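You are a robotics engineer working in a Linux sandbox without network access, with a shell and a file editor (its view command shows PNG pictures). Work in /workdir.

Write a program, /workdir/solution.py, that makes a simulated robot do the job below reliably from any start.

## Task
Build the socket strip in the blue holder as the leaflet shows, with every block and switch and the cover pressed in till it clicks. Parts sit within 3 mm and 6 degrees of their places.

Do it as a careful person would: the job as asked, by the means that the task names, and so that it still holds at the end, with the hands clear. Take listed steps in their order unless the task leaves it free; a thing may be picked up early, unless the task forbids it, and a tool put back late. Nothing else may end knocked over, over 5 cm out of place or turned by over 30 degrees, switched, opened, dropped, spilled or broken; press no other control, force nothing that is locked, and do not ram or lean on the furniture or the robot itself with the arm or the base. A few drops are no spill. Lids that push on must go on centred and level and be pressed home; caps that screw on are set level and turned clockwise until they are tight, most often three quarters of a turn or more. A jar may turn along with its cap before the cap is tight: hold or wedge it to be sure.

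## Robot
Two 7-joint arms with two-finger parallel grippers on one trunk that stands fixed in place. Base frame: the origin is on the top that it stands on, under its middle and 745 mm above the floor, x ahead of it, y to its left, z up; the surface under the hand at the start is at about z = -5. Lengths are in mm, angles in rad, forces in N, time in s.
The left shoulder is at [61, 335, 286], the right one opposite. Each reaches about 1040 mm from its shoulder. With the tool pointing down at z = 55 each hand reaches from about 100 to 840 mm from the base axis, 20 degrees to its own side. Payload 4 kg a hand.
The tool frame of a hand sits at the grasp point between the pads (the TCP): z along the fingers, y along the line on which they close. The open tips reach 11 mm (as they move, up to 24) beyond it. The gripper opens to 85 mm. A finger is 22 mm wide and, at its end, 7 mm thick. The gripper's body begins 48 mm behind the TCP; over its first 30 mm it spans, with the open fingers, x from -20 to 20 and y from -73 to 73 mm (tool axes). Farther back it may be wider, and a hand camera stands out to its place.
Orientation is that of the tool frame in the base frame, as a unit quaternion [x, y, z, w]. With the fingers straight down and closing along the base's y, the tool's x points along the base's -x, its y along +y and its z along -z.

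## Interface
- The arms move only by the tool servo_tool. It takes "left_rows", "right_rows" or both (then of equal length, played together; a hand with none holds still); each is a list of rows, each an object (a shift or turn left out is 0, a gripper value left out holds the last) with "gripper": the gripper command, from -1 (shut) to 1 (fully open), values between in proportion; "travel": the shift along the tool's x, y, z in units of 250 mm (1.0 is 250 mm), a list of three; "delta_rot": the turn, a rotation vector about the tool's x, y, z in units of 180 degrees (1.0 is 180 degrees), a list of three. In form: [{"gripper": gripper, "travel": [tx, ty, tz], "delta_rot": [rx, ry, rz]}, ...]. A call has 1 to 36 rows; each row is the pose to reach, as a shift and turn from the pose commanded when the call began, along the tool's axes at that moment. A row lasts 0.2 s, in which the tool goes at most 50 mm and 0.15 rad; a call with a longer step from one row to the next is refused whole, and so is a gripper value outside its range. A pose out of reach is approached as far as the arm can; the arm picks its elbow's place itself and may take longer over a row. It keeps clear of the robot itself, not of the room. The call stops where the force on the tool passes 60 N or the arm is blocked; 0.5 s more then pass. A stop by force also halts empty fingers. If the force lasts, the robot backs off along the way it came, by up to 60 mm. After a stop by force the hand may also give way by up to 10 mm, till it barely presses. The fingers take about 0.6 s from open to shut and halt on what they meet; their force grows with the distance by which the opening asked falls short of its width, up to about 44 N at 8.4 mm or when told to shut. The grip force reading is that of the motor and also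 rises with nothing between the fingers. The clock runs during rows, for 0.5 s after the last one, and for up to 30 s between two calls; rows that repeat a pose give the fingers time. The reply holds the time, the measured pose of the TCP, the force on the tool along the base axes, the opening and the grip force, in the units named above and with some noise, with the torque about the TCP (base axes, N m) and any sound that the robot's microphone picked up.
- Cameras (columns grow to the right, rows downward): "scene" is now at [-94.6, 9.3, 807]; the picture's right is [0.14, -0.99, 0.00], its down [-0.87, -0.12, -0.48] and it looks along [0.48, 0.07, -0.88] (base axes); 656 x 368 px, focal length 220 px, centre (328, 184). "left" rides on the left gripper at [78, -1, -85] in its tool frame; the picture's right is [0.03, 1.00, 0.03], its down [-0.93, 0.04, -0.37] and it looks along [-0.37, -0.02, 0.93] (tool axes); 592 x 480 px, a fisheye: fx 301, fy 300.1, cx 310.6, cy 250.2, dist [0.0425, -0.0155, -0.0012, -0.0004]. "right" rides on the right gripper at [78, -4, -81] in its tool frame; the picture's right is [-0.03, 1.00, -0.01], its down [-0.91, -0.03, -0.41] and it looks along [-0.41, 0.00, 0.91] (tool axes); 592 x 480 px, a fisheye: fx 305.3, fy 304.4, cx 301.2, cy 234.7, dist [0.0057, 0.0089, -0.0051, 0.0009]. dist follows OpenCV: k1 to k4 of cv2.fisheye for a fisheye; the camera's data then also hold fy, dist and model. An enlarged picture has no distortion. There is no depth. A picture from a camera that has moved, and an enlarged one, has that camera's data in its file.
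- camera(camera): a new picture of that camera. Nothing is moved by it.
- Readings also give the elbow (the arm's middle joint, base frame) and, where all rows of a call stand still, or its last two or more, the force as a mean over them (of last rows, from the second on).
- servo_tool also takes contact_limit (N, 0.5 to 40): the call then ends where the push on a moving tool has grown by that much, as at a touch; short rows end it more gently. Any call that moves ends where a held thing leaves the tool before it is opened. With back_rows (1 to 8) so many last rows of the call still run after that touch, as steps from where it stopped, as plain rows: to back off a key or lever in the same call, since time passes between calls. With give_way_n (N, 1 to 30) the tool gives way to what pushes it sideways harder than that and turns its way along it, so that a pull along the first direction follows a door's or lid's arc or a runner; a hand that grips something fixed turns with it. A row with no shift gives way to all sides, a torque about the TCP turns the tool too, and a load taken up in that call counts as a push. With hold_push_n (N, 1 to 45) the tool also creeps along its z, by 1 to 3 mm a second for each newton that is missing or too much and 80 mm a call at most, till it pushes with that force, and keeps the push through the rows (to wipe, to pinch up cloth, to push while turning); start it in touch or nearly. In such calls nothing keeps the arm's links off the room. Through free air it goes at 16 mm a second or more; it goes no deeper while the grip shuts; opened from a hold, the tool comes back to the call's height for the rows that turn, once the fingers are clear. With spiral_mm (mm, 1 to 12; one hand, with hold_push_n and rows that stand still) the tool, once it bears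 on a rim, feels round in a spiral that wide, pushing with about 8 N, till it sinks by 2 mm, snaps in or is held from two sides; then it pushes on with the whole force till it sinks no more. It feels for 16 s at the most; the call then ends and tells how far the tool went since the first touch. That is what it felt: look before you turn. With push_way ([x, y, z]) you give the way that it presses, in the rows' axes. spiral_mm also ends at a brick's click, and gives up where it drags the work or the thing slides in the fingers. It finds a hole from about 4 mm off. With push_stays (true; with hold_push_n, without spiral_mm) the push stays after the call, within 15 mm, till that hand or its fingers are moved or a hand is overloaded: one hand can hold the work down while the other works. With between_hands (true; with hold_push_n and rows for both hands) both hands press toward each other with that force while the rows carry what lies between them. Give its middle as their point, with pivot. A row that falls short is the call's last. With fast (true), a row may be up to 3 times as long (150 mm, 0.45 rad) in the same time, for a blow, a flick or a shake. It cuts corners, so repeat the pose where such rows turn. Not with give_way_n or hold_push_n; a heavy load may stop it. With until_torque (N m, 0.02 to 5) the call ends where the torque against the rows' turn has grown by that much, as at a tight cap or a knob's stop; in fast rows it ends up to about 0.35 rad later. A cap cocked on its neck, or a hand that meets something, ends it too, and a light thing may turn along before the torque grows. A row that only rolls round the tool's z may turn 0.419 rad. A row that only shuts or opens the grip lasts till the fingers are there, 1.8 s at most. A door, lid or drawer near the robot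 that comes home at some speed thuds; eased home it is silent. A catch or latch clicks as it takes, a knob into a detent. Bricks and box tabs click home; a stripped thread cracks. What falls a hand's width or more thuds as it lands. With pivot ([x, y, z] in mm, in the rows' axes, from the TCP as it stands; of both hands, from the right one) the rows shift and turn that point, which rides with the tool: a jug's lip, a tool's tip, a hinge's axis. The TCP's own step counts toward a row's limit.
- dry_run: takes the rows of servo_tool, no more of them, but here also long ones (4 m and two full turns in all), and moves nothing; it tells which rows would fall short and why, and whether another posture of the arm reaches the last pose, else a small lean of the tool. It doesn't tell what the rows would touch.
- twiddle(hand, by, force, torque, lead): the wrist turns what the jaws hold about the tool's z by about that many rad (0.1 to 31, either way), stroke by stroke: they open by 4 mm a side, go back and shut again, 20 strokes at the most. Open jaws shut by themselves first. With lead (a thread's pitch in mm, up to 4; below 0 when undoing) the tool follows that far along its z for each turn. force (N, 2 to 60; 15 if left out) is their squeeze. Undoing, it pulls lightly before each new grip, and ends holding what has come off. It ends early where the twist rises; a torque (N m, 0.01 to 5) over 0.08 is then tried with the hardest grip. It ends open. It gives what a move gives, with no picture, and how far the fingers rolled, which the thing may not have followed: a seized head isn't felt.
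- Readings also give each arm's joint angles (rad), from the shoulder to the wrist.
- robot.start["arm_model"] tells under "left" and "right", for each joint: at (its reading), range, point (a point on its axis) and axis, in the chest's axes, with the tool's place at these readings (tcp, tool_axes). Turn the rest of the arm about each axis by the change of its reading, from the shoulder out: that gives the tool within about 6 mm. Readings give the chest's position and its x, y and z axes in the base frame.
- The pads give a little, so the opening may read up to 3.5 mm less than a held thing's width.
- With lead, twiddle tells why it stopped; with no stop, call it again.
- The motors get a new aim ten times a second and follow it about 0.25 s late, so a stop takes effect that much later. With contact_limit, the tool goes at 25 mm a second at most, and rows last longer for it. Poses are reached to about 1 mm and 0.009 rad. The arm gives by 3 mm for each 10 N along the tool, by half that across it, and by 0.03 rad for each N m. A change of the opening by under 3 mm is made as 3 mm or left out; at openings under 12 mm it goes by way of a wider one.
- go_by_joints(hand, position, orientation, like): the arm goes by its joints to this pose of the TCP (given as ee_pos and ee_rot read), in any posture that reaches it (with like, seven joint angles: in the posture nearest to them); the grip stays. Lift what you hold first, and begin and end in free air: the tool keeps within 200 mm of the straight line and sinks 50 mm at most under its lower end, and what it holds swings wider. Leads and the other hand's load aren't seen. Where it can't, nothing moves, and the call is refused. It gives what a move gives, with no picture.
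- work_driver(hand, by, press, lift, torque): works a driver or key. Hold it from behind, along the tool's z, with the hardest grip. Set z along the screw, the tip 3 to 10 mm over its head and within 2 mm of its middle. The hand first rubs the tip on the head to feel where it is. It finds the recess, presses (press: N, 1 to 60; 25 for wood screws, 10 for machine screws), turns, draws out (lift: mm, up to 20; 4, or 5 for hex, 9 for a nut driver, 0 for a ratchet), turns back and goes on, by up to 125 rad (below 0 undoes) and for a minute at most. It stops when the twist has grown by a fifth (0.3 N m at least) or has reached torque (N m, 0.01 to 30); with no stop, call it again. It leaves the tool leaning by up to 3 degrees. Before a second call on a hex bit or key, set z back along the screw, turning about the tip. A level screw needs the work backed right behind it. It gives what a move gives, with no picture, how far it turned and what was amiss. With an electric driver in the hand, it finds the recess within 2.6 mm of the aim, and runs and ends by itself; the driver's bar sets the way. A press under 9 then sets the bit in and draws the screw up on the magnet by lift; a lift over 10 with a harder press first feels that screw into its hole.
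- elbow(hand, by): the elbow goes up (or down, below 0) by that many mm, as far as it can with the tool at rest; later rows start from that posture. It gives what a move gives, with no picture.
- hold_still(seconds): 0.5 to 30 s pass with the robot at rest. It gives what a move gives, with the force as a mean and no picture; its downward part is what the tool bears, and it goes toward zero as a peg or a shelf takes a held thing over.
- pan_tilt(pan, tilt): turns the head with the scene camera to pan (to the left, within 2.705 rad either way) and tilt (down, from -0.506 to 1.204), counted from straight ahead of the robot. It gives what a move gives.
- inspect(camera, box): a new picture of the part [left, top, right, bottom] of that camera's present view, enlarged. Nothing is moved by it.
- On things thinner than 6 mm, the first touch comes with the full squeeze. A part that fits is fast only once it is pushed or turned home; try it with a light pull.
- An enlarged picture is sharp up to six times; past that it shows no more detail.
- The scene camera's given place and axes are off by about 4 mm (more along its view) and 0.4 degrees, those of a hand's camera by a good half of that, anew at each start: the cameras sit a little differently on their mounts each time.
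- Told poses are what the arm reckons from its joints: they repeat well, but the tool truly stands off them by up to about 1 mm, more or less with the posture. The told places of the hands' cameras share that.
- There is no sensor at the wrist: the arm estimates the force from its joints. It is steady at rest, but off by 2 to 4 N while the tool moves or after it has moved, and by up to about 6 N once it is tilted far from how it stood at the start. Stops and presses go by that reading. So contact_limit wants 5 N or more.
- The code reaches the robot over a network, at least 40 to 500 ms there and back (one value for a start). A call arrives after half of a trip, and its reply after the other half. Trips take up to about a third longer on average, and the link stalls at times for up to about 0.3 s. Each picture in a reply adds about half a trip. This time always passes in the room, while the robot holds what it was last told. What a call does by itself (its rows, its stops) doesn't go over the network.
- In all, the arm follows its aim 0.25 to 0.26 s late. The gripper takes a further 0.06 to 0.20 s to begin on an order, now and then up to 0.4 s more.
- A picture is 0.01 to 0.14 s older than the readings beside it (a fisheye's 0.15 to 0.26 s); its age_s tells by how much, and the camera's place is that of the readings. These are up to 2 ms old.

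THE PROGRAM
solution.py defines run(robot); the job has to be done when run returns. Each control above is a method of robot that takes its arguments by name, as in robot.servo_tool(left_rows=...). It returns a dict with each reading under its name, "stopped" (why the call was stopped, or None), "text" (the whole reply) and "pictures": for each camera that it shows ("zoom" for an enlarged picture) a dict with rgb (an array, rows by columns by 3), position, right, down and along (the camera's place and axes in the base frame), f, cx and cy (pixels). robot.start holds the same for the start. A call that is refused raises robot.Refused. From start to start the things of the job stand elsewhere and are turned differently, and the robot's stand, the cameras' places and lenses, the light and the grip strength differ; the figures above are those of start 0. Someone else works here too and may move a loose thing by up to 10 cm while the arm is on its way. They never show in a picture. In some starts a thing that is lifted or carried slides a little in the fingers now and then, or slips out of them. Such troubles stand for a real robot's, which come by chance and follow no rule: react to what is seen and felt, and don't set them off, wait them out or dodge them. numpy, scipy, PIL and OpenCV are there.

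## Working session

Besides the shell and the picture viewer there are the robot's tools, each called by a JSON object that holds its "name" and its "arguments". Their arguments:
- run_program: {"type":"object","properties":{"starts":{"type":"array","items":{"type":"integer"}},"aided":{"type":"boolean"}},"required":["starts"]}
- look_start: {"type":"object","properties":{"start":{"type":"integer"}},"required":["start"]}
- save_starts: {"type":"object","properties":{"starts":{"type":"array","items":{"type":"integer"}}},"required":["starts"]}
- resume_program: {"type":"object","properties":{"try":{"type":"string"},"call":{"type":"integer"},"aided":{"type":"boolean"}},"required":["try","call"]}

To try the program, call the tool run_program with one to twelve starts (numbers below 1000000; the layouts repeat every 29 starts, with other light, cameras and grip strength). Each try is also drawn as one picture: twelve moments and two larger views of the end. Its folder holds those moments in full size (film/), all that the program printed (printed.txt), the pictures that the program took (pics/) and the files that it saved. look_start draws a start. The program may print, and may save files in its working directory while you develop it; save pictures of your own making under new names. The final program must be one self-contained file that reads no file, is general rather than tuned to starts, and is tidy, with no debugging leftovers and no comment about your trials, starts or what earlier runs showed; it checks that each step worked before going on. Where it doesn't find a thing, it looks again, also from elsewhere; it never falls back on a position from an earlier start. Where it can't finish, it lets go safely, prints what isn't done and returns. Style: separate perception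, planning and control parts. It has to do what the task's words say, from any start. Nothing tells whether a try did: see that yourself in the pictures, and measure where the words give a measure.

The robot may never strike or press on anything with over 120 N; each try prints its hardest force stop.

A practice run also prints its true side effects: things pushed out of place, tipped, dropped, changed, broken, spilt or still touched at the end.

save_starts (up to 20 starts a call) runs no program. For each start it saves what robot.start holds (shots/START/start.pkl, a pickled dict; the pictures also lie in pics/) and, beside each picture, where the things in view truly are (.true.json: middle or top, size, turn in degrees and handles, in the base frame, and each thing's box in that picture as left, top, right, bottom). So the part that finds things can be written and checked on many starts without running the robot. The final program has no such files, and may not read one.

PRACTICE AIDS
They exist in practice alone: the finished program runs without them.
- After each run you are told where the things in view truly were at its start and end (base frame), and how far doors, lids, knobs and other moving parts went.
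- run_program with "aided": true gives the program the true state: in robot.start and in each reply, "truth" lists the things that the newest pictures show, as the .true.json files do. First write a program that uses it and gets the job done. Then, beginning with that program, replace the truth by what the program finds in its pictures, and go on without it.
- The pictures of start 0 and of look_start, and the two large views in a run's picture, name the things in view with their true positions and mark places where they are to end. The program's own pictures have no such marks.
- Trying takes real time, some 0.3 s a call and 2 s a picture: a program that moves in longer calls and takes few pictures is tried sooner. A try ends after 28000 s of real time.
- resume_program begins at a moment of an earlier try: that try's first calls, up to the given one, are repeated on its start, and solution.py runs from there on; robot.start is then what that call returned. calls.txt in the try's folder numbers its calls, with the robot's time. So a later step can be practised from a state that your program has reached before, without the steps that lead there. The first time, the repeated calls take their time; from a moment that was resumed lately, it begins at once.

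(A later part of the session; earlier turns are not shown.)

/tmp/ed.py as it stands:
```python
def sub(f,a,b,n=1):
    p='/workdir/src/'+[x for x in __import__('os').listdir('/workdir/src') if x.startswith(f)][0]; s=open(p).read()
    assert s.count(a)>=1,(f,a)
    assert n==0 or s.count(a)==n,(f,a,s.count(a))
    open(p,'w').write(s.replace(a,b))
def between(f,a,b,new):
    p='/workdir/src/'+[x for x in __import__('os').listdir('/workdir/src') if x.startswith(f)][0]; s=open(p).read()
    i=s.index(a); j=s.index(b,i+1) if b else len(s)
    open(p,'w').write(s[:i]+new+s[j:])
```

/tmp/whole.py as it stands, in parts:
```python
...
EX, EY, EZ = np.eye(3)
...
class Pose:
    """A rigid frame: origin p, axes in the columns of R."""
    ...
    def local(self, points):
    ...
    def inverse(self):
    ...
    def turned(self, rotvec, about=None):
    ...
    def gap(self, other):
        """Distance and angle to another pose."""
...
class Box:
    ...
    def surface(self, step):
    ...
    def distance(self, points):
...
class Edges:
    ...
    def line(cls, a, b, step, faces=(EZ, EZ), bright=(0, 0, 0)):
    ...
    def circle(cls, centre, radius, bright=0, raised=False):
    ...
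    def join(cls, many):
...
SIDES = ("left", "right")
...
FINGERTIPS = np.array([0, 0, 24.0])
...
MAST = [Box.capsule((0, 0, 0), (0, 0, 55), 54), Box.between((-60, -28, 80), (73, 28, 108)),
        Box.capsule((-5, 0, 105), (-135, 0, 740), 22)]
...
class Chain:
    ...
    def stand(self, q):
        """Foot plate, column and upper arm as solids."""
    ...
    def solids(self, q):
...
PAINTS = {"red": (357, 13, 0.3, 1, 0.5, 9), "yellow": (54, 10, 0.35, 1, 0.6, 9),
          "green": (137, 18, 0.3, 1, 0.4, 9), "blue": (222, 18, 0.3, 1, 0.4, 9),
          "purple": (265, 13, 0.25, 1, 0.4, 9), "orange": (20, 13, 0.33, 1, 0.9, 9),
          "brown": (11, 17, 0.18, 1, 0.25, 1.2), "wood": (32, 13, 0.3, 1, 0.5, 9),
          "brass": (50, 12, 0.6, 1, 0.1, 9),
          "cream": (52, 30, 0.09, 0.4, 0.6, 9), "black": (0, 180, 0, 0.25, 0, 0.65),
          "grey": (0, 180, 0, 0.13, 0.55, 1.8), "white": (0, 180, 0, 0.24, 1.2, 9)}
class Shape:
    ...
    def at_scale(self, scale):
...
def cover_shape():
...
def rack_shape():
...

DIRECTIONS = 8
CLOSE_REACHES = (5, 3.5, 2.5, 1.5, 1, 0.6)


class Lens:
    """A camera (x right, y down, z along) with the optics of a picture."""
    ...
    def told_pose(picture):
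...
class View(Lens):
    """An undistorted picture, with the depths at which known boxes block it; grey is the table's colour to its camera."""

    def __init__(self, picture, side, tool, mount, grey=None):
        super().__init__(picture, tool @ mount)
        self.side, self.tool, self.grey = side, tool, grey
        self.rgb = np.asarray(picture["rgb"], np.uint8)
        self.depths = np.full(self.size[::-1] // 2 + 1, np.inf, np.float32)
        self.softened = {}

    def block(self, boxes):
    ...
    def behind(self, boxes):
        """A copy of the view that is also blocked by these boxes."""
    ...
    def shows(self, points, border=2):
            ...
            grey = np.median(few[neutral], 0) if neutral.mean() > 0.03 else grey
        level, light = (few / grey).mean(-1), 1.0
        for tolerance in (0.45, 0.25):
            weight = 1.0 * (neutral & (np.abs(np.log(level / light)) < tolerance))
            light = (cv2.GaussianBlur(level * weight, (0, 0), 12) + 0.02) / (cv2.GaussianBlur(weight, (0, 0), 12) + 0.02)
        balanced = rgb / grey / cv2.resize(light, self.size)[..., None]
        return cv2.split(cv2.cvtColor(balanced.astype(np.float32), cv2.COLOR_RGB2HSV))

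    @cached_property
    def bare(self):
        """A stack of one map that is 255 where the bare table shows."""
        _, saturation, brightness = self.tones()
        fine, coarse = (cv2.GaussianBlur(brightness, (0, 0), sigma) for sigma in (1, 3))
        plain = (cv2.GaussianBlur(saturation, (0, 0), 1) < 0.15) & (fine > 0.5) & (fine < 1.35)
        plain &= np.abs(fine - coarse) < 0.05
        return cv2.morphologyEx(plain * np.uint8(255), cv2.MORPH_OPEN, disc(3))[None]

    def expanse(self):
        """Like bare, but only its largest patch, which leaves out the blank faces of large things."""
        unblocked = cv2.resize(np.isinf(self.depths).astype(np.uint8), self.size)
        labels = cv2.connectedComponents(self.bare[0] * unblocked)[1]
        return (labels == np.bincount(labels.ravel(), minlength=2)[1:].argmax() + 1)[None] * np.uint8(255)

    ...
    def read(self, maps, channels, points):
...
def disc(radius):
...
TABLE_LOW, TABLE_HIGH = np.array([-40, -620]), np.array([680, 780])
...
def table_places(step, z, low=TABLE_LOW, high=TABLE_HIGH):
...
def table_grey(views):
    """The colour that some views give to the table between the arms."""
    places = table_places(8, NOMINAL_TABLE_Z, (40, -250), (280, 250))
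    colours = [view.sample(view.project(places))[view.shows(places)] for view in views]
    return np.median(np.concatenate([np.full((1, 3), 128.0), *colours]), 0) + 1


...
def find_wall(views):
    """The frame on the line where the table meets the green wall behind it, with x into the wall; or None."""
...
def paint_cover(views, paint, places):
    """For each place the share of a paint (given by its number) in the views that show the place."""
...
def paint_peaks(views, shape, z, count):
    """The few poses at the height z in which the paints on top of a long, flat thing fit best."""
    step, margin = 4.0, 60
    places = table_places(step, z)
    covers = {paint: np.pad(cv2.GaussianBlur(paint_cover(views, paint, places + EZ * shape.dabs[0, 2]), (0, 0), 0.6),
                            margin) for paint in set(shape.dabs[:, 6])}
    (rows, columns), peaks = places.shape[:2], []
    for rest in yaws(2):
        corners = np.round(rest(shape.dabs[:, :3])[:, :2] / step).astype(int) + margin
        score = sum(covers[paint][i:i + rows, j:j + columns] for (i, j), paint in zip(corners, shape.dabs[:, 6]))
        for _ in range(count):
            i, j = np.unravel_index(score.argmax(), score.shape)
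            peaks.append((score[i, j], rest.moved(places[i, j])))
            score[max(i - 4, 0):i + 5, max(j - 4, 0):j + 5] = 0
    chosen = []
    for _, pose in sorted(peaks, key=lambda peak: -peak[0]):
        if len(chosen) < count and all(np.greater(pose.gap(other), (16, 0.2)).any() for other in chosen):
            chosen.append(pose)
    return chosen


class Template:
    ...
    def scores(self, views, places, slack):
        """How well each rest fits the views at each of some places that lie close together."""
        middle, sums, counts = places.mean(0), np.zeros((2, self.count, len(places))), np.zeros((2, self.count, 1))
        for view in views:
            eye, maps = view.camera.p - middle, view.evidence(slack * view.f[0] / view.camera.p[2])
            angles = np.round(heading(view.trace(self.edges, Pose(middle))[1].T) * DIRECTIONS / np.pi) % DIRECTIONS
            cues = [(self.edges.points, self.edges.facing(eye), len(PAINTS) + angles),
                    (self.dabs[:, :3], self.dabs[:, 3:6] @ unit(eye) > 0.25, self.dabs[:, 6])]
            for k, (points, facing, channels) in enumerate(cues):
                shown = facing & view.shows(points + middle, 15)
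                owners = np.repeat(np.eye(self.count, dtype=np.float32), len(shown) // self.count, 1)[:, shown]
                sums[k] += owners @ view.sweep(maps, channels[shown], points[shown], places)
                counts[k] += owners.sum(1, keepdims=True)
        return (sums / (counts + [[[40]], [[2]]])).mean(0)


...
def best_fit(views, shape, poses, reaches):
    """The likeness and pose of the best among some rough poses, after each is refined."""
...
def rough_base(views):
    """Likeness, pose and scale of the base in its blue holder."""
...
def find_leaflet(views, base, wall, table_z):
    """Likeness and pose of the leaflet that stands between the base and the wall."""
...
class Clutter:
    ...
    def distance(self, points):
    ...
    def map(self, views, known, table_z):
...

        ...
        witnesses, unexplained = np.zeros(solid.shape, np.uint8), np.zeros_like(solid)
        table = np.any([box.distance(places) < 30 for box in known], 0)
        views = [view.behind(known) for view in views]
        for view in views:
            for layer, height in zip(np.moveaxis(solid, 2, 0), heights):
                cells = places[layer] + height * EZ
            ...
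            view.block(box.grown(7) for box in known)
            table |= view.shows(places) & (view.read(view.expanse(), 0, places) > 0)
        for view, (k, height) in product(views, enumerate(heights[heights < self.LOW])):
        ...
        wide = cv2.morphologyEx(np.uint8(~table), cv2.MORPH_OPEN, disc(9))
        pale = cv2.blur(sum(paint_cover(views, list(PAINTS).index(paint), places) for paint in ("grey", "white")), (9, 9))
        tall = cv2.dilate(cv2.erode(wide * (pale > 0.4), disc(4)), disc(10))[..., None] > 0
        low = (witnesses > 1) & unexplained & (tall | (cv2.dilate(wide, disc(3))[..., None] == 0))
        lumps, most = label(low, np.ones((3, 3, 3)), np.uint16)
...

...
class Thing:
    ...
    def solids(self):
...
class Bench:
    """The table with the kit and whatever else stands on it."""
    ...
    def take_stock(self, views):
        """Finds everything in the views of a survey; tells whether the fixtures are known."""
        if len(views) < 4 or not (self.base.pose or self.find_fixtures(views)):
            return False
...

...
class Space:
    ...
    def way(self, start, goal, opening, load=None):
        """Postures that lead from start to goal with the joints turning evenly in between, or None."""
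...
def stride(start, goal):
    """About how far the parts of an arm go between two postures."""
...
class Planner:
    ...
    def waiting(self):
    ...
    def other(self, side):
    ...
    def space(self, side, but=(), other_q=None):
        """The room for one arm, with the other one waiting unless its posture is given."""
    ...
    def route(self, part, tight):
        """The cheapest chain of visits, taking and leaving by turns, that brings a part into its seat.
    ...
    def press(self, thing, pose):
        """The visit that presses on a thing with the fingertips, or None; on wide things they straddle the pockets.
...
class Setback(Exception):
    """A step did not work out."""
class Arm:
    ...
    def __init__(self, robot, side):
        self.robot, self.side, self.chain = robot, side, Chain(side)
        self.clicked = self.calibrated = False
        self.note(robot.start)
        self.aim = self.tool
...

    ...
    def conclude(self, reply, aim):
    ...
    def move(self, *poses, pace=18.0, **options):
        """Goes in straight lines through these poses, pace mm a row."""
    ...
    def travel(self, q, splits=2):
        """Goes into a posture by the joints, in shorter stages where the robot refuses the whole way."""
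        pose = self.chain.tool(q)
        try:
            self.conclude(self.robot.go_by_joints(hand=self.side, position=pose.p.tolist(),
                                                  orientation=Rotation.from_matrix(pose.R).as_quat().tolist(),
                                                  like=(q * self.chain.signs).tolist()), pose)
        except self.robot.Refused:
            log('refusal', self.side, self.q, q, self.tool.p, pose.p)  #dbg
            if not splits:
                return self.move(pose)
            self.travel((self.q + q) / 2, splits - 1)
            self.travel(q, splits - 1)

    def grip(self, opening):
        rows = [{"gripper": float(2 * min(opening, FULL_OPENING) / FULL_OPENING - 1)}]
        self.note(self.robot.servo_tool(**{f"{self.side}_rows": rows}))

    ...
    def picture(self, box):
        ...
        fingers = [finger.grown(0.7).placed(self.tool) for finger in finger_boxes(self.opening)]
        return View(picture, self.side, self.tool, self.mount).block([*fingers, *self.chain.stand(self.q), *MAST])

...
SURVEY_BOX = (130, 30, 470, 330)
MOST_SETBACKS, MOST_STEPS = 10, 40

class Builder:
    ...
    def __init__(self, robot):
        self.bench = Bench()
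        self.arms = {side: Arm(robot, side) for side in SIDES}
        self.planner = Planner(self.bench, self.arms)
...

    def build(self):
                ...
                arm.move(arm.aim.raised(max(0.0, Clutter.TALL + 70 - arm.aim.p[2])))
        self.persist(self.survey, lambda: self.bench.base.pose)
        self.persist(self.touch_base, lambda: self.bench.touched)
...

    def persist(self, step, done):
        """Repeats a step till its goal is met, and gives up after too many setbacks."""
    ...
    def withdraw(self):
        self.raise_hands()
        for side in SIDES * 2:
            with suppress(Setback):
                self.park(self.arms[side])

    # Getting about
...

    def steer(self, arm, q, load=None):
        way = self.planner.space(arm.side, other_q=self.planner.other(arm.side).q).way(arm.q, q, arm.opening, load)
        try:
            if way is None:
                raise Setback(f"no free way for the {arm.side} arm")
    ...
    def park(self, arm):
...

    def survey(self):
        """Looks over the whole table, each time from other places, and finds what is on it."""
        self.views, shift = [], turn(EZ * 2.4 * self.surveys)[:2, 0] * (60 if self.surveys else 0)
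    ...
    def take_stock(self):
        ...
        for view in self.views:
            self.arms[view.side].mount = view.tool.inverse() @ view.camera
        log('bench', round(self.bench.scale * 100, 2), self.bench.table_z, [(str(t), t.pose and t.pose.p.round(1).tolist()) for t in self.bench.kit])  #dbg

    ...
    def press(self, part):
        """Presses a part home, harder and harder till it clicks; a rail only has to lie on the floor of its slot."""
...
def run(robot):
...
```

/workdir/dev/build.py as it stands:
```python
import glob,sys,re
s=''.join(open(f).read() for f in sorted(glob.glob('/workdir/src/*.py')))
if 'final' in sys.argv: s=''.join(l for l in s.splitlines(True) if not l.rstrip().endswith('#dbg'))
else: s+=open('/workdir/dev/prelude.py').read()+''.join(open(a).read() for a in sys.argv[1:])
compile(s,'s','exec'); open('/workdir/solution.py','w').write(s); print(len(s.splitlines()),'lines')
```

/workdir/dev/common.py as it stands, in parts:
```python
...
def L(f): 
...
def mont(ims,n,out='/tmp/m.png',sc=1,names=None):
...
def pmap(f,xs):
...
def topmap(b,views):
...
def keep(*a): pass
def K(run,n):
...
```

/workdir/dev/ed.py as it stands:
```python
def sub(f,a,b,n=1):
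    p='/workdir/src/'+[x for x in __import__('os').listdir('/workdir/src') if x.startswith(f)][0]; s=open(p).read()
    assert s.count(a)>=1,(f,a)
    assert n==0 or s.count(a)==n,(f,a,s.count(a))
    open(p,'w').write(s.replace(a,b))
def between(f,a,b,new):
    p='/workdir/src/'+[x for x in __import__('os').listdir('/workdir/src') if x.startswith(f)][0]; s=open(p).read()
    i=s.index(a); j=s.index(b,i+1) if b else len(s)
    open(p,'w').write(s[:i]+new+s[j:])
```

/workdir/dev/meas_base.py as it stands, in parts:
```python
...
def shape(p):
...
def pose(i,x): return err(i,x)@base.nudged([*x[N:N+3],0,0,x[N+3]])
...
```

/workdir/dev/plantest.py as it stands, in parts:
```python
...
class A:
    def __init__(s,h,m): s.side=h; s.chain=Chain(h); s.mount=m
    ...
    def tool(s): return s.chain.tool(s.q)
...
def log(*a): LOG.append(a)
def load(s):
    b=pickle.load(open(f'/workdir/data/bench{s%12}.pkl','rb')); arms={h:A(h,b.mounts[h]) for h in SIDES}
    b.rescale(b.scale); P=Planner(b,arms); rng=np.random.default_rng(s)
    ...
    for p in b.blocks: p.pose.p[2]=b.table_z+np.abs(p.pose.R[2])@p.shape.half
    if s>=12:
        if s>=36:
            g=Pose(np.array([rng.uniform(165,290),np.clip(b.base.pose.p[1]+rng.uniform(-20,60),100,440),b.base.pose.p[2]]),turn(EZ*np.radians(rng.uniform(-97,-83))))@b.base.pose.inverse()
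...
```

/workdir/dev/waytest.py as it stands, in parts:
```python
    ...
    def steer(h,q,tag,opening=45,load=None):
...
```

```bash
cd /workdir && cat > /tmp/e.py <<'E'
exec(open('/workdir/dev/ed.py').read())
sub('30','def __init__(self, picture, side, tool, mount, grey=None):','def __init__(self, picture, side, tool, mount, grey=PLAIN_GREY):')
sub('30','DIRECTIONS = 8\n','DIRECTIONS = 8\nPLAIN_GREY = np.full(3, 128.0)\n')
sub('35','np.concatenate([np.full((1, 3), 128.0), *colours])','np.vstack([PLAIN_GREY, *colours])')
sub('60','        self.clicked = self.calibrated = False\n','        self.clicked, self.calibrated, self.bumps, self.grey = False, False, 0, PLAIN_GREY\n')
sub('60','''        return View(picture, self.side, self.tool, self.mount).block([*fingers, *self.chain.stand(self.q), *MAST])''',
'''        view = View(picture, self.side, self.tool, self.mount, self.grey)
        return view.block([*fingers, *self.chain.stand(self.q), *MAST])''')
between('60','        pose = self.chain.tool(q)\n        try:','    def grip(','''        pose = self.chain.tool(q)
        try:
            reply = self.robot.go_by_joints(hand=self.side, position=pose.p.tolist(),
                                            orientation=Rotation.from_matrix(pose.R).as_quat().tolist(),
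                                            like=(q * self.chain.signs).tolist())
            self.bumps += any(word in str(reply["stopped"]) for word in ("force", "blocked"))
            self.conclude(reply, pose)
        except self.robot.Refused:
            log('refusal', self.side, self.q, q, self.tool.p, pose.p)  #dbg
            if not splits:
                return self.move(pose)
            self.travel((self.q + q) / 2, splits - 1)
            self.travel(q, splits - 1)

''')
sub('40','''        if len(views) < 4 or not (self.base.pose''','''        for view in views:
            view.grey = table_grey([other for other in views if other.side == view.side])
        if len(views) < 4 or not (self.base.pose''')
sub('70','''            self.arms[view.side].mount = view.tool.inverse() @ view.camera
''','''            arm = self.arms[view.side]
            arm.mount, arm.grey = view.tool.inverse() @ view.camera, view.grey
''')
sub('70','MOST_SETBACKS, MOST_STEPS = 10, 40','MOST_BUMPS, MOST_SETBACKS, MOST_STEPS = 3, 10, 40')
sub('70','        self.bench = Bench()\n','        self.robot, self.bench = robot, Bench()\n')
sub('70','        self.persist(self.survey, lambda','        self.look_for_wall()\n        self.persist(self.survey, lambda')
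sub('70','''    def steer(self, arm, q, load=None):
''','''    def steer(self, arm, q, load=None):
        if arm.bumps >= MOST_BUMPS:
            raise Setback(f"the {arm.side} arm keeps meeting something that is not seen")
''')
sub('70','''    def survey(self):
''','''    def look_for_wall(self):
        views = []
        for pans in ((-0.3, 0.3), (-0.9, 0.9)):
            for pan in pans:
                self.robot.pan_tilt(pan=pan, tilt=0.95)
                picture = self.robot.camera(camera="scene")["pictures"]["scene"]
                views.append(View(picture, "head", Pose(), Lens.told_pose(picture)))
            keep('wall', views, None)  #dbg
            self.bench.wall = find_wall(views)
            if self.bench.wall:
                return
        raise Setback("the wall behind the table is not in sight")

    def survey(self):
''')
sub('70','''        for side in SIDES * 2:
            with suppress(Setback):
                self.park(self.arms[side])''','''        for side in SIDES * 2:
            with suppress(Setback):
                if self.bench.wall:
                    self.park(self.arms[side])''')
sub('35','''    covers = {paint: np.pad(cv2.GaussianBlur(paint_cover(views, paint, places + EZ * shape.dabs[0, 2]), (0, 0), 0.6),
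                            margin) for paint in set(shape.dabs[:, 6])}
    (rows, columns), peaks = places.shape[:2], []
''','''    (rows, columns), covers, peaks = places.shape[:2], {}, []
    for paint in set(shape.dabs[:, 6]):
        cover = paint_cover(views, paint, places + EZ * shape.dabs[0, 2])
        expanses = cv2.morphologyEx(cv2.GaussianBlur(cover, (0, 0), 1.5), cv2.MORPH_OPEN, disc(13))
        covers[paint] = np.pad(cv2.GaussianBlur(cover, (0, 0), 0.6) - expanses, margin)
''')
E
python /tmp/e.py; cat dev/waytest.py; sed -n 30,60p dev/plantest.py; cat >> dev/common.py <<'E'
def wall_of(s):
    j=json.load(open(f'/workdir/shots/{int(s)%29}/pics/000_scene.true.json')); j=j if isinstance(j,list) else j.get('things',j)
    r=[t for t in j if 'rail' in t['name']]
    return Pose(np.mean([t['centre'] for t in r],0)*[1,1,0]).turned(EZ*np.radians(r[0]['yaw']+90))@Pose(402*EX)
def first_survey(run):
    return K(run,os.path.basename(sorted(glob.glob(f'/workdir/runs/{run}/k*survey.pkl'))[0])[1:4])['views']
def bench_of(run):
    V=first_survey(run); b=Bench(); b.wall=wall_of(run.split('start')[1]); b.take_stock(V); return b,V
E
cat > /tmp/a.py <<'E'
exec(open('/workdir/dev/common.py').read())
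def f(run):
    V=first_survey(run)
    for v in V: v.grey=table_grey([o for o in V if o.side==v.side])
    sc,base,scale=rough_base(V); sh=rack_shape().at_scale(scale); o=[]
    for sh in (rack_shape().at_scale(scale),cover_shape().at_scale(scale)):
        fits=[best_fit(V,sh,[p],(8,6,4,3,2,1.5)) for p in paint_peaks(V,sh,-5+sh.half[2],6)]
        o.append(' '.join('%d@%d'%(100*s,p.gap(base)[0]) for s,p in fits))
    return '%s base %.2f rack %s cover %s leaf %.2f'%(run[-2:],sc,*o,find_leaflet(V,base,wall_of(run[9:]),-5)[0])
runs=[os.path.basename(r) for r in sorted(glob.glob('runs/0[23]9_*')) if '17' not in r]
print('\n'.join(pmap(f,runs)))
E
time python /tmp/a.py
```

```text
exec(open('/workdir/dev/plantest.py').read().split("if __name__")[0])
def g(s):
    b,P,arms=load(s); out=[]; n=[0,0]; T=time.time()
    def steer(h,q,tag,opening=45,load=None):
        t=time.time(); sp=P.space(h,other_q=P.other(h).q); w=sp.way(arms[h].q,q,opening,load); t=time.time()-t; n[0]+=1; n[1]+=t
        if w is None or t>10:
            out.append(f"{tag}:{h[0]}{'NONE' if w is None else len(w)}({t:.0f}s)")
            if w is None: pickle.dump((sp,arms[h].q,q,opening,load),open(f'/tmp/way_{s}_{n[0]}.pkl','wb'))
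        arms[h].q=q
    def go(h,q,tag,*a):
        o=P.other(h)
        if not P.is_waiting(o): steer(o.side,P.waiting[o.side],tag+'/park')
        steer(h,q,tag,*a)
    for p in b.order:
        if p.hides_its_top():
            for e in (1,-1):
                o=P.outlook(p.pose.p,sights_round(e*p.pose.R[:,2],(25,-25,45,-45),(45,35),(230,300)))
                if o: go(*o,f'{p}/look')
        r=(P.route(p,False) or P.route(p,True))
        if not r: out.append(f'{p}:noroute')
        for a,c in zip((r or [])[::2],(r or [])[1::2]):
            p.pose=a.pose; go(a.grasp.side,a.q,f'{p}/take'); p.pose=None
            go(a.grasp.side,c.q,f'{p}/carry',a.grasp.width,a.grasp.hold.local(p.shape.body.surface(12)))
        p.pose=b.base.pose@p.seat; pr=P.press(p,p.pose); p.seated=p.entered=True
        if pr: go(pr.grasp.side,pr.q,f'{p}/press')
    print(s,n[0],'ways',f'{n[1]:.0f}s of {time.time()-T:.0f}s',' '.join(out),flush=True)
a=[int(a) for a in sys.argv[1:]]; pmap(g,range(*a) if len(a)==2 else a)
    b,P,arms=load(s); out=[]; n=0; T=time.time(); right=0
    for p in b.order:
        t=time.time(); r=(P.route(p,False) or P.route(p,True)); t=time.time()-t; was=p.pose.p.round()
        if r: h=r[-1].grasp.side; arms[h].q=r[-1].q; P.other(h).q=P.waiting[P.other(h).side]; n+=len(r)//2
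        p.pose=b.base.pose@p.seat; pr=P.press(p,p.pose); p.seated=p.entered=True
        if pr: h=pr.grasp.side; arms[h].q=pr.q; P.other(h).q=P.waiting[P.other(h).side]; right+=h=='right'
        if not r or not pr or p.shape.slender or t>8 or len(r)>6 or 'v' in sys.argv: out.append(f"{p}{was[:2].astype(int) if not r else ''}:{short(r)}{'T'*bool(r and r[-1].grasp.tight)}[{r and r[-1].grasp.hold(FINGERTIPS)[0]:.0f}]({t:.0f}s)p{pr and pr.grasp.side[0]}{pr and round(lean_of(pr.grasp.hold))}")
    print(s,b.base.pose.p[:2].round(),n,'carries',right,'right presses',f'{time.time()-T:.0f}s',' '.join(out),flush=True)
if __name__=='__main__':
    a=[int(a) for a in sys.argv[1:] if a!='v']; pmap(f,range(*a) if len(a)==2 else a)
58 base 0.93 rack 95@88 95@88 72@90 72@90 72@90 72@90 cover 95@198 65@199 53@215 55@191 75@204 45@191 leaf 0.77
59 base 0.91 rack 94@87 94@87 74@91 74@91 71@91 71@91 cover 92@179 64@179 70@183 61@175 54@175 46@192 leaf 0.87
60 base 0.87 rack 95@87 95@87 75@88 75@88 74@90 74@90 cover 88@160 60@160 72@159 48@161 54@164 49@164 leaf 0.86
61 base 0.87 rack 91@89 91@89 74@91 74@91 76@90 76@90 cover 73@197 54@198 64@193 54@192 47@190 55@203 leaf 0.83
62 base 0.85 rack 92@88 92@88 73@91 73@91 71@89 71@89 cover 79@169 52@168 64@172 45@180 45@166 39@166 leaf 0.74
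63 base 0.82 rack 93@87 93@87 74@88 74@88 74@89 74@89 cover 85@181 61@181 52@185 51@178 46@192 67@184 leaf 0.87
64 base 0.77 rack 91@87 91@87 76@88 76@88 76@92 76@92 cover 78@201 58@201 67@204 53@198 55@199 57@205 leaf 0.80
65 base 0.90 rack 88@88 88@88 65@90 65@90 64@90 64@90 cover 86@156 56@156 48@156 44@166 43@155 57@158 leaf 0.84
66 base 0.93 rack 95@87 95@87 73@90 73@90 74@91 74@91 cover 90@192 61@192 49@193 47@195 51@194 61@199 leaf 0.84
67 base 0.89 rack 92@87 92@87 72@89 72@89 74@91 74@91 cover 89@184 55@184 69@184 45@186 51@187 45@187 leaf 0.82
68 base 0.81 rack 89@87 89@87 73@89 73@89 72@89 72@89 cover 89@192 73@194 49@192 49@196 48@193 63@195 leaf 0.88
69 base 0.86 rack 92@87 92@87 74@88 74@88 73@89 73@89 cover 89@195 73@190 58@196 51@186 48@209 54@205 leaf 0.86
12 base 0.90 rack 95@87 95@87 75@88 75@88 76@88 76@88 cover 93@202 62@202 55@201 48@202 51@209 75@204 leaf 0.85
13 base 0.83 rack 89@87 89@87 74@89 74@89 76@88 76@88 cover 83@164 59@164 68@165 47@170 53@166 47@166 leaf 0.87
14 base 0.89 rack 89@87 89@87 71@89 71@89 69@90 69@90 cover 91@178 72@180 62@178 56@179 57@179 55@180 leaf 0.89
15 base 0.90 rack 93@88 93@88 74@91 74@91 73@92 73@92 cover 88@175 62@175 54@178 49@177 49@178 71@175 leaf 0.89
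16 base 0.78 rack 87@87 87@87 73@89 73@89 75@88 75@88 cover 75@211 56@211 61@210 48@214 45@210 49@215 leaf 0.76
18 base 0.84 rack 92@87 92@87 71@93 71@93 72@91 72@91 cover 93@172 61@172 47@176 74@173 54@174 64@178 leaf 0.86
19 base 0.87 rack 92@88 92@88 71@89 71@89 71@90 71@90 cover 91@171 56@172 71@169 47@169 52@177 62@184 leaf 0.85
20 base 0.84 rack 89@87 89@87 76@89 76@89 73@90 73@90 cover 85@161 62@162 58@167 72@159 56@159 51@170 leaf 0.73
21 base 0.83 rack 93@87 93@87 80@89 80@89 75@91 75@91 cover 84@178 59@176 50@168 69@186 56@171 47@194 leaf 0.81
real	1m6.027s
user	2m5.856s
sys	0m0.482s
```

```bash
cd /workdir && python dev/build.py && grep -c look_for_wall solution.py && ls data | tr '\n' ' ' && cat > dev/mkbench.py <<'E'
exec(open('/workdir/dev/common.py').read())
def f(run):
    b,V=bench_of(run); s=int(run.split('start')[1])%29
    b.mounts={v.side:v.tool.inverse()@v.camera for v in V}
    pickle.dump(b,open(f'/workdir/data/bench{s}.pkl','wb'))
    cv2.imwrite(f'/tmp/top{s}.png',topmap(b,V)[...,::-1])
    return f"{s}:{[str(p) for p in b.parts if not p.pose]}"
runs=[os.path.basename(r) for a in sys.argv[1:] for r in sorted(glob.glob('/workdir/runs/'+a)) if not r.endswith('039_start17')]
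print(' '.join(pmap(f,runs)))
E
time python dev/mkbench.py '029_*' '039_*'
```

```text
2320 lines
2
bench0.pkl bench1.pkl bench10.pkl bench11.pkl bench2.pkl bench3.pkl bench4.pkl bench5.pkl bench6.pkl bench7.pkl bench8.pkl bench9.pkl s0.pkl s1.pkl s10.pkl s11.pkl s2.pkl s3.pkl s4.pkl s5.pkl s6.pkl s7.pkl s8.pkl s9.pkl 0:[] 1:[] 2:[] 3:[] 4:[] 5:[] 6:[] 7:[] 8:[] 9:[] 10:[] 11:[] 12:[] 13:[] 14:[] 15:[] 16:[] 18:[] 19:[] 20:[] 21:[]
real	4m12.570s
user	8m0.968s
sys	0m1.610s
```

```bash
cd /workdir && python - <<'E'
s=open('dev/plantest.py').read()
s=s.replace("bench{s%12}","bench{s%29}").replace("if s>=12:","if s>=29:").replace("if s>=36:","if s>=290:")
open('dev/plantest.py','w').write(s)
E
grep -m1 bench runs/039_start21/log.txt | cut -c1-900; cat > dev/carrytest.py <<'E'
exec(open('/workdir/dev/plantest.py').read().split("if __name__")[0])
def g(s):
    b,P,arms=load(s); T=time.time(); im=cv2.imread(f'/tmp/top{s%29}.png'); L=np.zeros(5); out=[]
    def px(p): return (int(im.shape[1]-(p[1]-TABLE_LOW[1]+120)/2),int(im.shape[0]-(p[0]-TABLE_LOW[0]+120)/2))
    for p in b.order:
        r=(P.route(p,False) or P.route(p,True))
        if not r: out.append(f'{p}:noroute')
        for a,c in zip((r or [])[::2],(r or [])[1::2]):
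            h=a.grasp.side; o=P.other(h); o.q=P.waiting[o.side]; p.pose=None; sp=P.space(h)
            w=sp.way(a.q,c.q,a.grasp.width,a.grasp.hold.local(p.shape.body.surface(12))); arms[h].q=c.q
            if w is None: out.append(f'{p}:noway'); continue
            st=[a.q]+w; pts=np.array([sp.chain.tool(q)(FINGERTIPS) for x,y in zip(st,st[1:]) for q in np.linspace(x,y,int(stride(x,y)/25)+2)])
            L+=[1,len(pts),(pts[:,2]>180).sum(),(pts[:,2]>260).sum(),a.q[5]*c.q[5]<0]
            for u,v in zip(pts,pts[1:]): cv2.line(im,px(u),px(v),(255,255,255) if u[2]<130 else (0,255,255) if u[2]<180 else (0,0,255),2)
        p.pose=b.base.pose@p.seat; pr=P.press(p,p.pose); p.seated=p.entered=True
        if pr: h=pr.grasp.side; arms[h].q=pr.q; P.other(h).q=P.waiting[P.other(h).side]
    print(s,'carries,len,high,vhigh,flips',L.astype(int),f'{time.time()-T:.0f}s',*out,flush=True)
    return im[:,:,::-1],L
if __name__=='__main__':
    S=[int(a) for a in sys.argv[1:]]; R=pmap(g,S); print(sum(r[1] for r in R)); mont([r[0] for r in R],3,sc=.62,names=S)
E
time python dev/carrytest.py 0 1 2 3 4 5 11 12 14 18 19 21
```

```text
[95 125 c38] bench 95.83 -5.63 [('base', [302.0, 240.0, 11.9]), ('rack', [388.8, 232.1, 0.2]), ('rail', [405.1, 230.6, 7.4]), ('rail', [372.5, 233.6, 7.4]), ('mains', [86.6, 10.1, 4.9]), ('fuse', [288.0, 4.2, 0.1]), ('breaker', [208.5, -96.7, 3.0]), ('lamp', [469.0, -269.9, 0.1]), ('outlet', [396.2, -173.7, 10.7]), ('outlet', [217.3, 141.4, 10.7]), ('outlet', [107.8, -214.7, 10.7]), ('outlet', [451.8, 411.7, 10.7]), ('charger', [371.0, -78.3, 4.0]), ('red switch', [151.3, 122.1, 1.6]), ('yellow switch', [478.5, -145.3, 1.6]), ('green switch', [195.1, -160.7, 1.6]), ('blue switch', [302.0, -87.4, 1.6]), ('cover', [457.1, 151.5, 10.2])]
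1 carries,len,high,vhigh,flips [  27 1206    0    0    5] 23s
0 carries,len,high,vhigh,flips [  25 1199    0    0    6] 28s
2 carries,len,high,vhigh,flips [  30 1251    0    0    5] 22s
3 carries,len,high,vhigh,flips [  28 1124    0    0    4] 29s
4 carries,len,high,vhigh,flips [  27 1379   66   41    6] 32s
5 carries,len,high,vhigh,flips [  26 1146    0    0    3] 38s
11 carries,len,high,vhigh,flips [  30 1235    0    0    3] 40s
12 carries,len,high,vhigh,flips [  28 1115    0    0    3] 30s
14 carries,len,high,vhigh,flips [  31 1216    0    0    3] 35s
18 carries,len,high,vhigh,flips [  30 1337    0    0    6] 36s
19 carries,len,high,vhigh,flips [  27 1104    0    0    3] 35s
21 carries,len,high,vhigh,flips [  29 1175    0    0    3] 41s
[  338. 14487.    66.    41.    50.]
real	3m21.113s
user	6m25.890s
sys	0m0.365s
```

View /tmp/m.png

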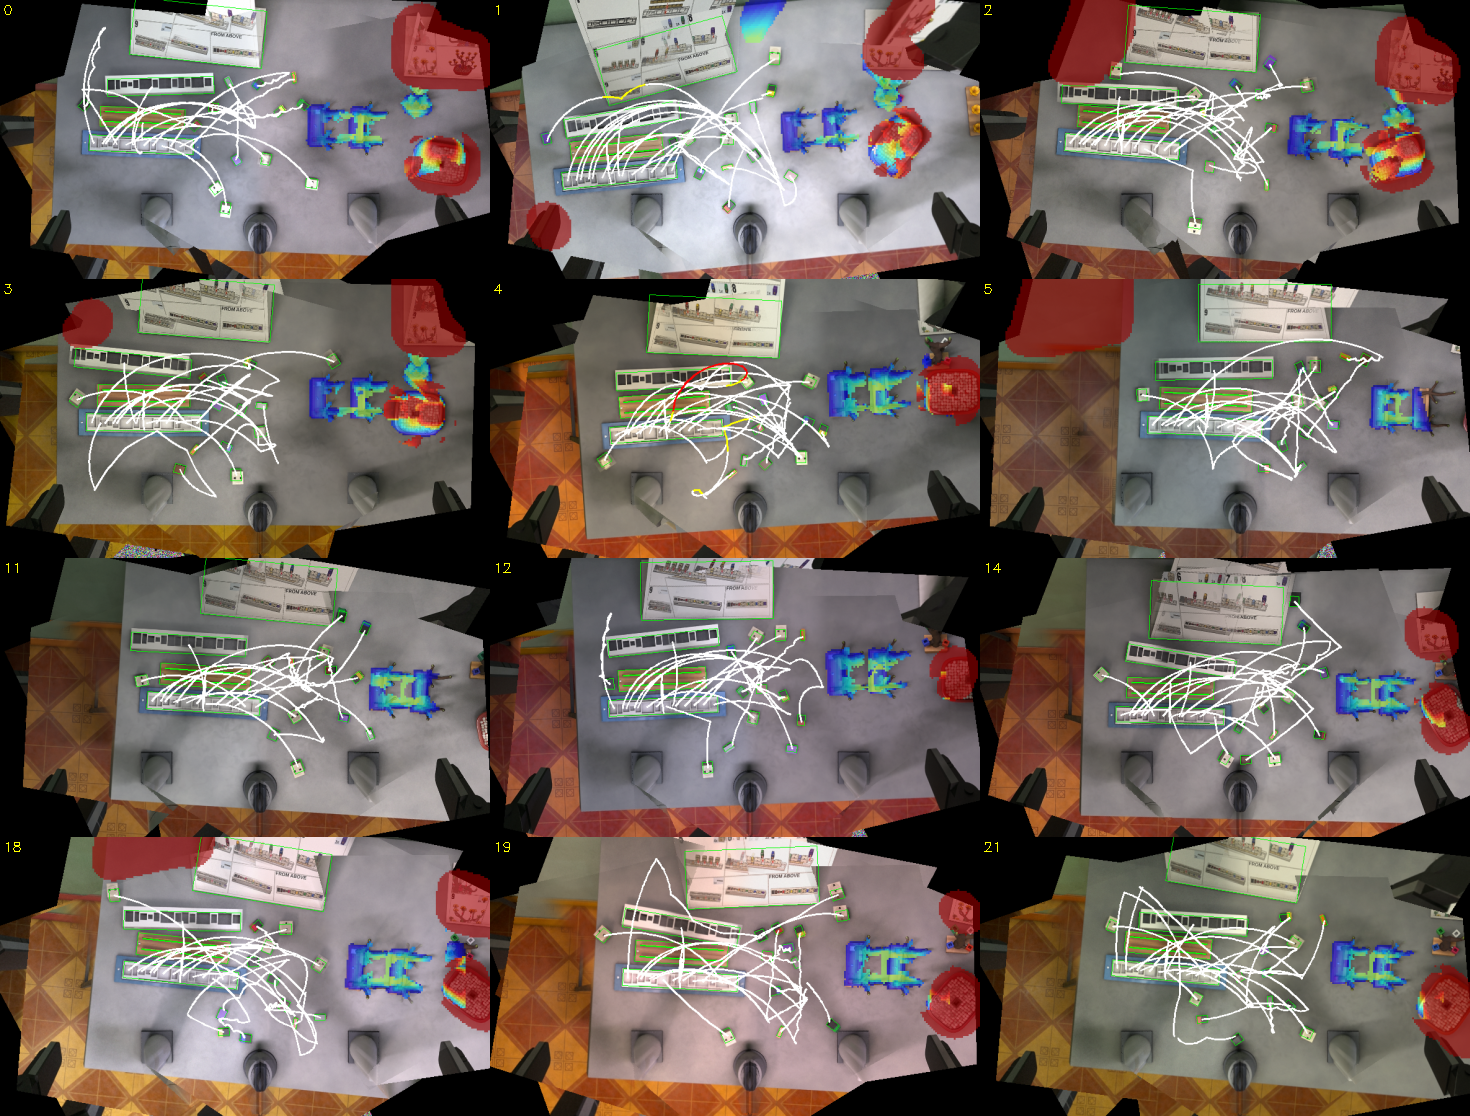

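```bash
cd /workdir && cat > /tmp/a.py <<'E'
exec(open('/workdir/dev/common.py').read())
for c in('scene','left','right'):
    j=json.load(open(f'shots/21/pics/000_{c}.true.json')); j=j if isinstance(j,list) else j.get('things',j)
    print(c,[(t['name'],t['centre']) for t in j if t['centre'][0]>500 or 'mains' in t['name']])
ims=[];S=[s for s in range(22) if s!=17]
for s in S:
    b=pickle.load(open(f'data/bench{s}.pkl','rb')); im=cv2.imread(f'/tmp/top{s}.png')
    for p in b.clutter.spots: cv2.circle(im,(int(im.shape[1]-(p[1]-TABLE_LOW[1]+120)/2),int(im.shape[0]-(p[0]-TABLE_LOW[0]+120)/2)),2,(255,0,255),-1)
    ims.append(im[...,::-1])
mont(ims,5,sc=.38,names=S)
E
python /tmp/a.py
```

```text
scene [('leaflet', [654.0, 9.0, 126.0])]
left [('leaflet', [654.0, 9.0, 126.0])]
right [('leaflet', [654.0, 9.0, 126.0])]
```

View /tmp/m.png

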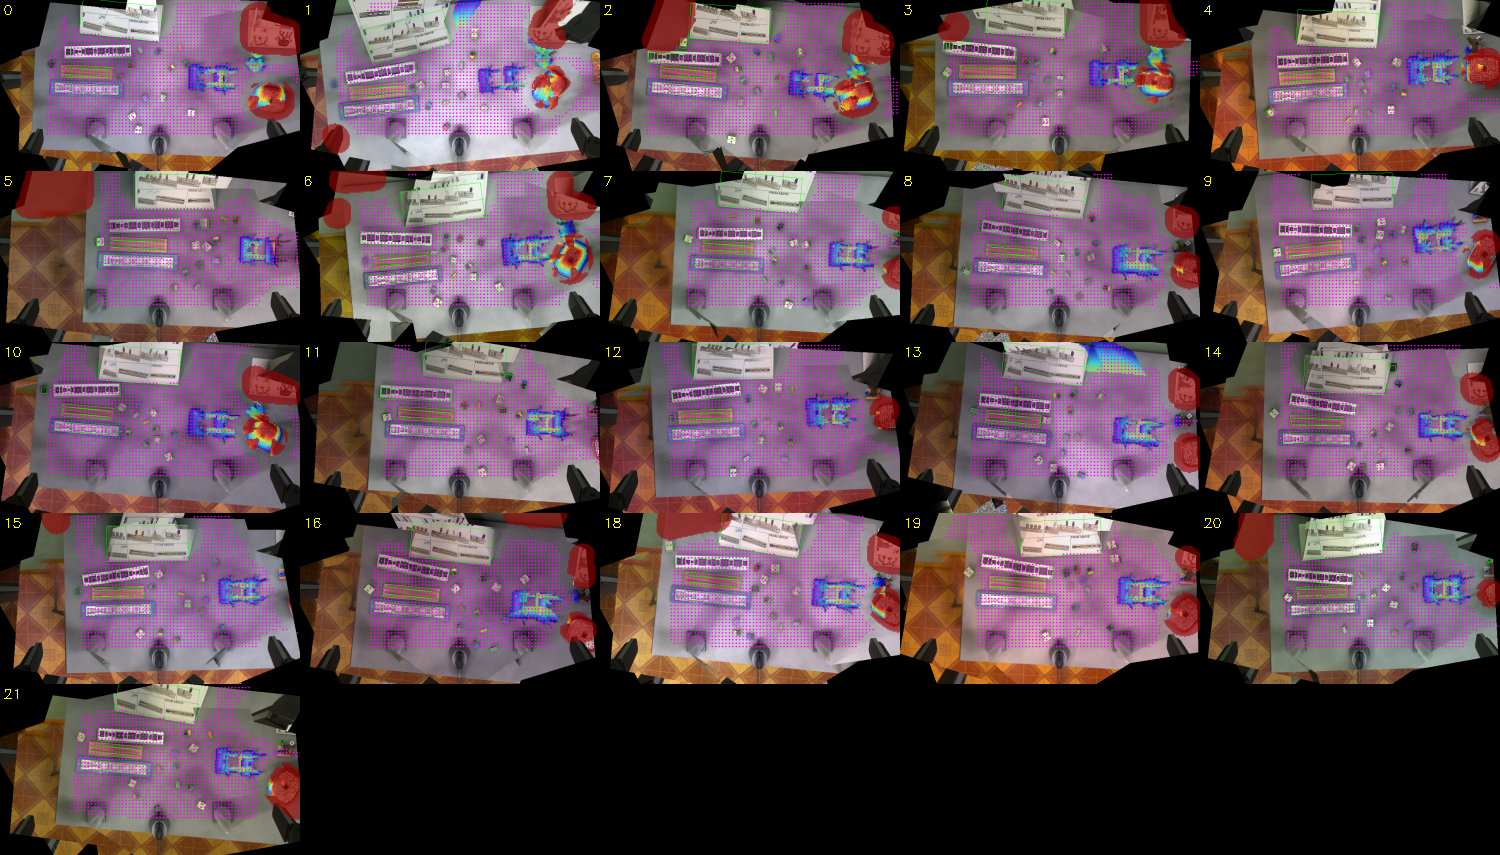

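```bash
cd /workdir && cat > /tmp/a.py <<'E'
exec(open('/workdir/dev/common.py').read())
PAINTS['wall']=(120,35,0.09,1,0,9)
def f(s):
    run=f'029_start{s+58}' if s<12 else f'039_start{s}'
    b=pickle.load(open(f'data/bench{s}.pkl','rb')); V=first_survey(run)
    for v in V: v.grey=table_grey([o for o in V if o.side==v.side]); v.block(b.solids())
    pl=table_places(6,b.table_z,TABLE_LOW-120,TABLE_HIGH+60)
    c=[cv2.blur(paint_cover(V,list(PAINTS).index(p),pl),(9,9)) for p in('grey','white','wall')]
    return np.uint8(255*np.clip(np.dstack([c[0]+c[1],c[2],(c[0]+c[1]-c[2]>.4)*.8]),0,1))[::-1,::-1]
S=[0,1,2,3,5,6,10,15,16,18,19,20]
mont(pmap(f,S),4,sc=1.3,names=S)
E
python /tmp/a.py
```

```text
(no output)
```

View /tmp/m.png

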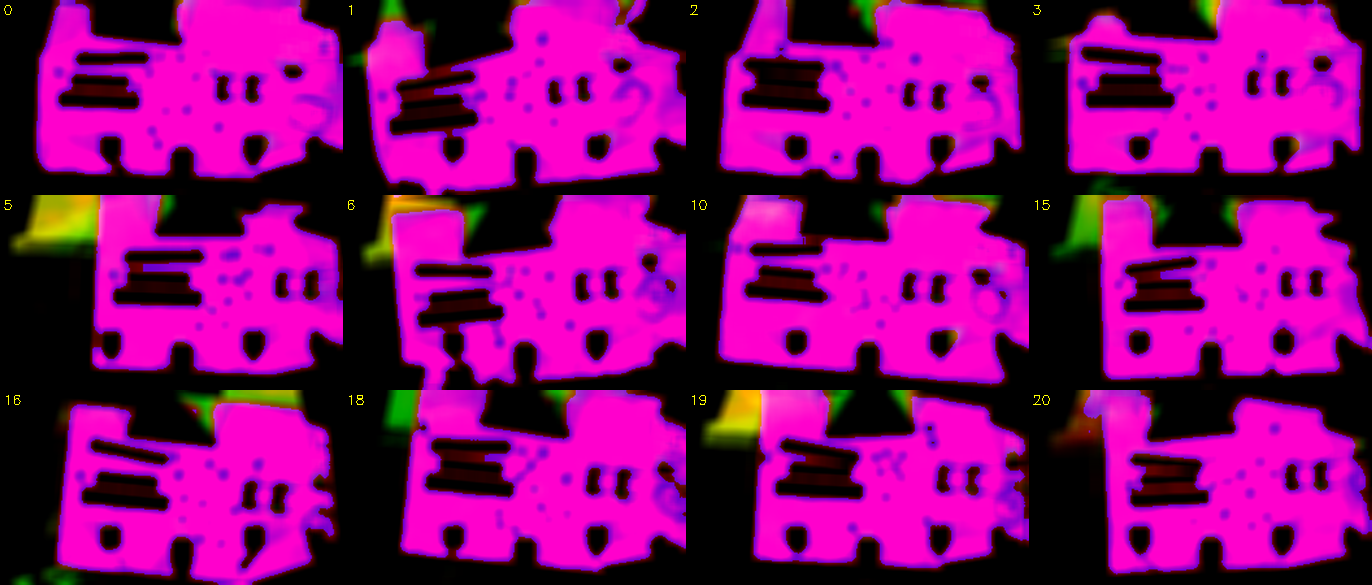

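```bash
cd /workdir && cat > /tmp/e.py <<'E'
exec(open('/workdir/dev/ed.py').read())
sub('20','''          "brass": (50, 12, 0.6, 1, 0.1, 9),
''','''          "brass": (50, 12, 0.6, 1, 0.1, 9), "wall": (120, 35, 0.09, 1, 0, 9),
''')
between('30','    def expanse(self','    @cached_property\n    def paints','''    def expanse(self, places):
        """Like bare, but only its largest patch and those at some places, which leaves out blank faces of things."""
        unblocked = cv2.resize(np.isinf(self.depths).astype(np.uint8), self.size)
        labels = cv2.connectedComponents(self.bare[0] * unblocked)[1][None]
        largest = np.bincount(labels.ravel(), minlength=2)[1:].argmax() + 1
        return self.bare * unblocked * np.isin(labels, [largest, *self.read(255 * labels, 0, places[self.shows(places)])])

''')
sub('38','''        table = np.any([box.distance(places) < 30 for box in known], 0)
        views = [view.behind(known) for view in views]
''','''        table = np.any([box.distance(places) < 30 for box in known], 0)
        views, beside_known = [view.behind(known) for view in views], places[table]
''')
sub('38','view.expanse()','view.expanse(beside_known)')
sub('38','''        pale = cv2.blur(sum(paint_cover(views, list(PAINTS).index(paint), places) for paint in ("grey", "white")), (9, 9))
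        tall = cv2.dilate(cv2.erode(wide * (pale > 0.4), disc(4)), disc(10))[..., None] > 0
''','''        grey, white, wall = (paint_cover(views, list(PAINTS).index(paint), places) for paint in ("grey", "white", "wall"))
        pale = cv2.blur(grey + white - wall, (9, 9)) > 0.4
        tall = cv2.dilate(cv2.erode(wide * pale, disc(4)), disc(10))[..., None] > 0
''')
E
python /tmp/e.py; time python dev/mkbench.py '029_*' '039_*'; cat > dev/tops.py <<'E'
exec(open('/workdir/dev/common.py').read())
ims=[];S=[int(a) for a in sys.argv[3:]]
for s in S:
    b=pickle.load(open(f'data/bench{s}.pkl','rb')); im=cv2.imread(f'/tmp/top{s}.png')
    for p in b.clutter.spots: cv2.circle(im,(int(im.shape[1]-(p[1]-TABLE_LOW[1]+120)/2),int(im.shape[0]-(p[0]-TABLE_LOW[0]+120)/2)),2,(255,0,255),-1)
    ims.append(im[...,::-1])
mont(ims,int(sys.argv[1]),sc=float(sys.argv[2]),names=S)
E
python dev/tops.py 5 .36 0 1 2 3 4 5 6 7 8 9 10 11 12 13 14 15 16 18 19 20; cat dev/straytest.py
```

```text
0:[] 1:[] 2:[] 3:[] 4:[] 5:[] 6:[] 7:[] 8:[] 9:[] 10:[] 11:[] 12:[] 13:[] 14:[] 15:[] 16:[] 18:[] 19:[] 20:[] 21:[]
exec(open('/workdir/dev/plantest.py').read().split('def f(s)')[0])
def bench_of(d):
    b=Bench(); b.rescale(d['scale']); b.table_z=d['table_z']; b.touched=True
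    for t,(p,s,*f) in zip([b.leaflet]+b.kit,d['things']): t.pose,t.seat=p,s; t.examined,t.entered,t.seated=f
    return b
LOG=[]
def log(*a): LOG.append(a)
def one(f):
    d=U(f); n,spot,bd=d['extra']; b=bench_of(bd); V=d['views']; b.level(.9*('027' in f))
    for v in V: v.depths=v.depths.astype(np.float32)
    part=[p for p in b.parts if str(p)==n and not p.pose][0]; part.last_pose=Pose(spot,b.base.pose.R)
    t0=time.time(); b.find_stray(part,V,spot); pose=part.pose; L=[l for l in LOG if l[0]=='strays'][-1]; r=''
    if pose:
        b0,_,arms=load(int(f.split('start')[1].split('/')[0])%29); b.clutter=b0.clutter; P=Planner(b,arms); r=[short(P.route(part,m)) for m in (0,1)]
    t=min([t for t in d['truth'] if (part.colour or part.kind)+' ' in t['name']+' ']+[dict(centre=np.zeros(3)+999,tilt=0)],key=lambda t:np.linalg.norm(t['centre']-(pose.p if pose else spot)))
    print(f[23:29],n,len(V),f'{time.time()-t0:.0f}s',L[2][:2],r,part.entered,pose and (pose.p-t['centre']).round(1),'tilt',pose and round(np.degrees(np.arccos(pose.R[2,2]))),t['tilt'],'off',round(np.linalg.norm((t['centre']-spot)[:2])),flush=True)
    return overlay(V[0],part.shape,pose) if pose else img(V[0])
if __name__=='__main__':
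    fs=sorted(glob.glob(f'/workdir/runs/{sys.argv[1]}drop.pkl'))
    mont(pmap(one,fs),5,sc=.5,names=[f[23:29] for f in fs])
real	3m53.201s
user	7m23.557s
sys	0m1.667s
```

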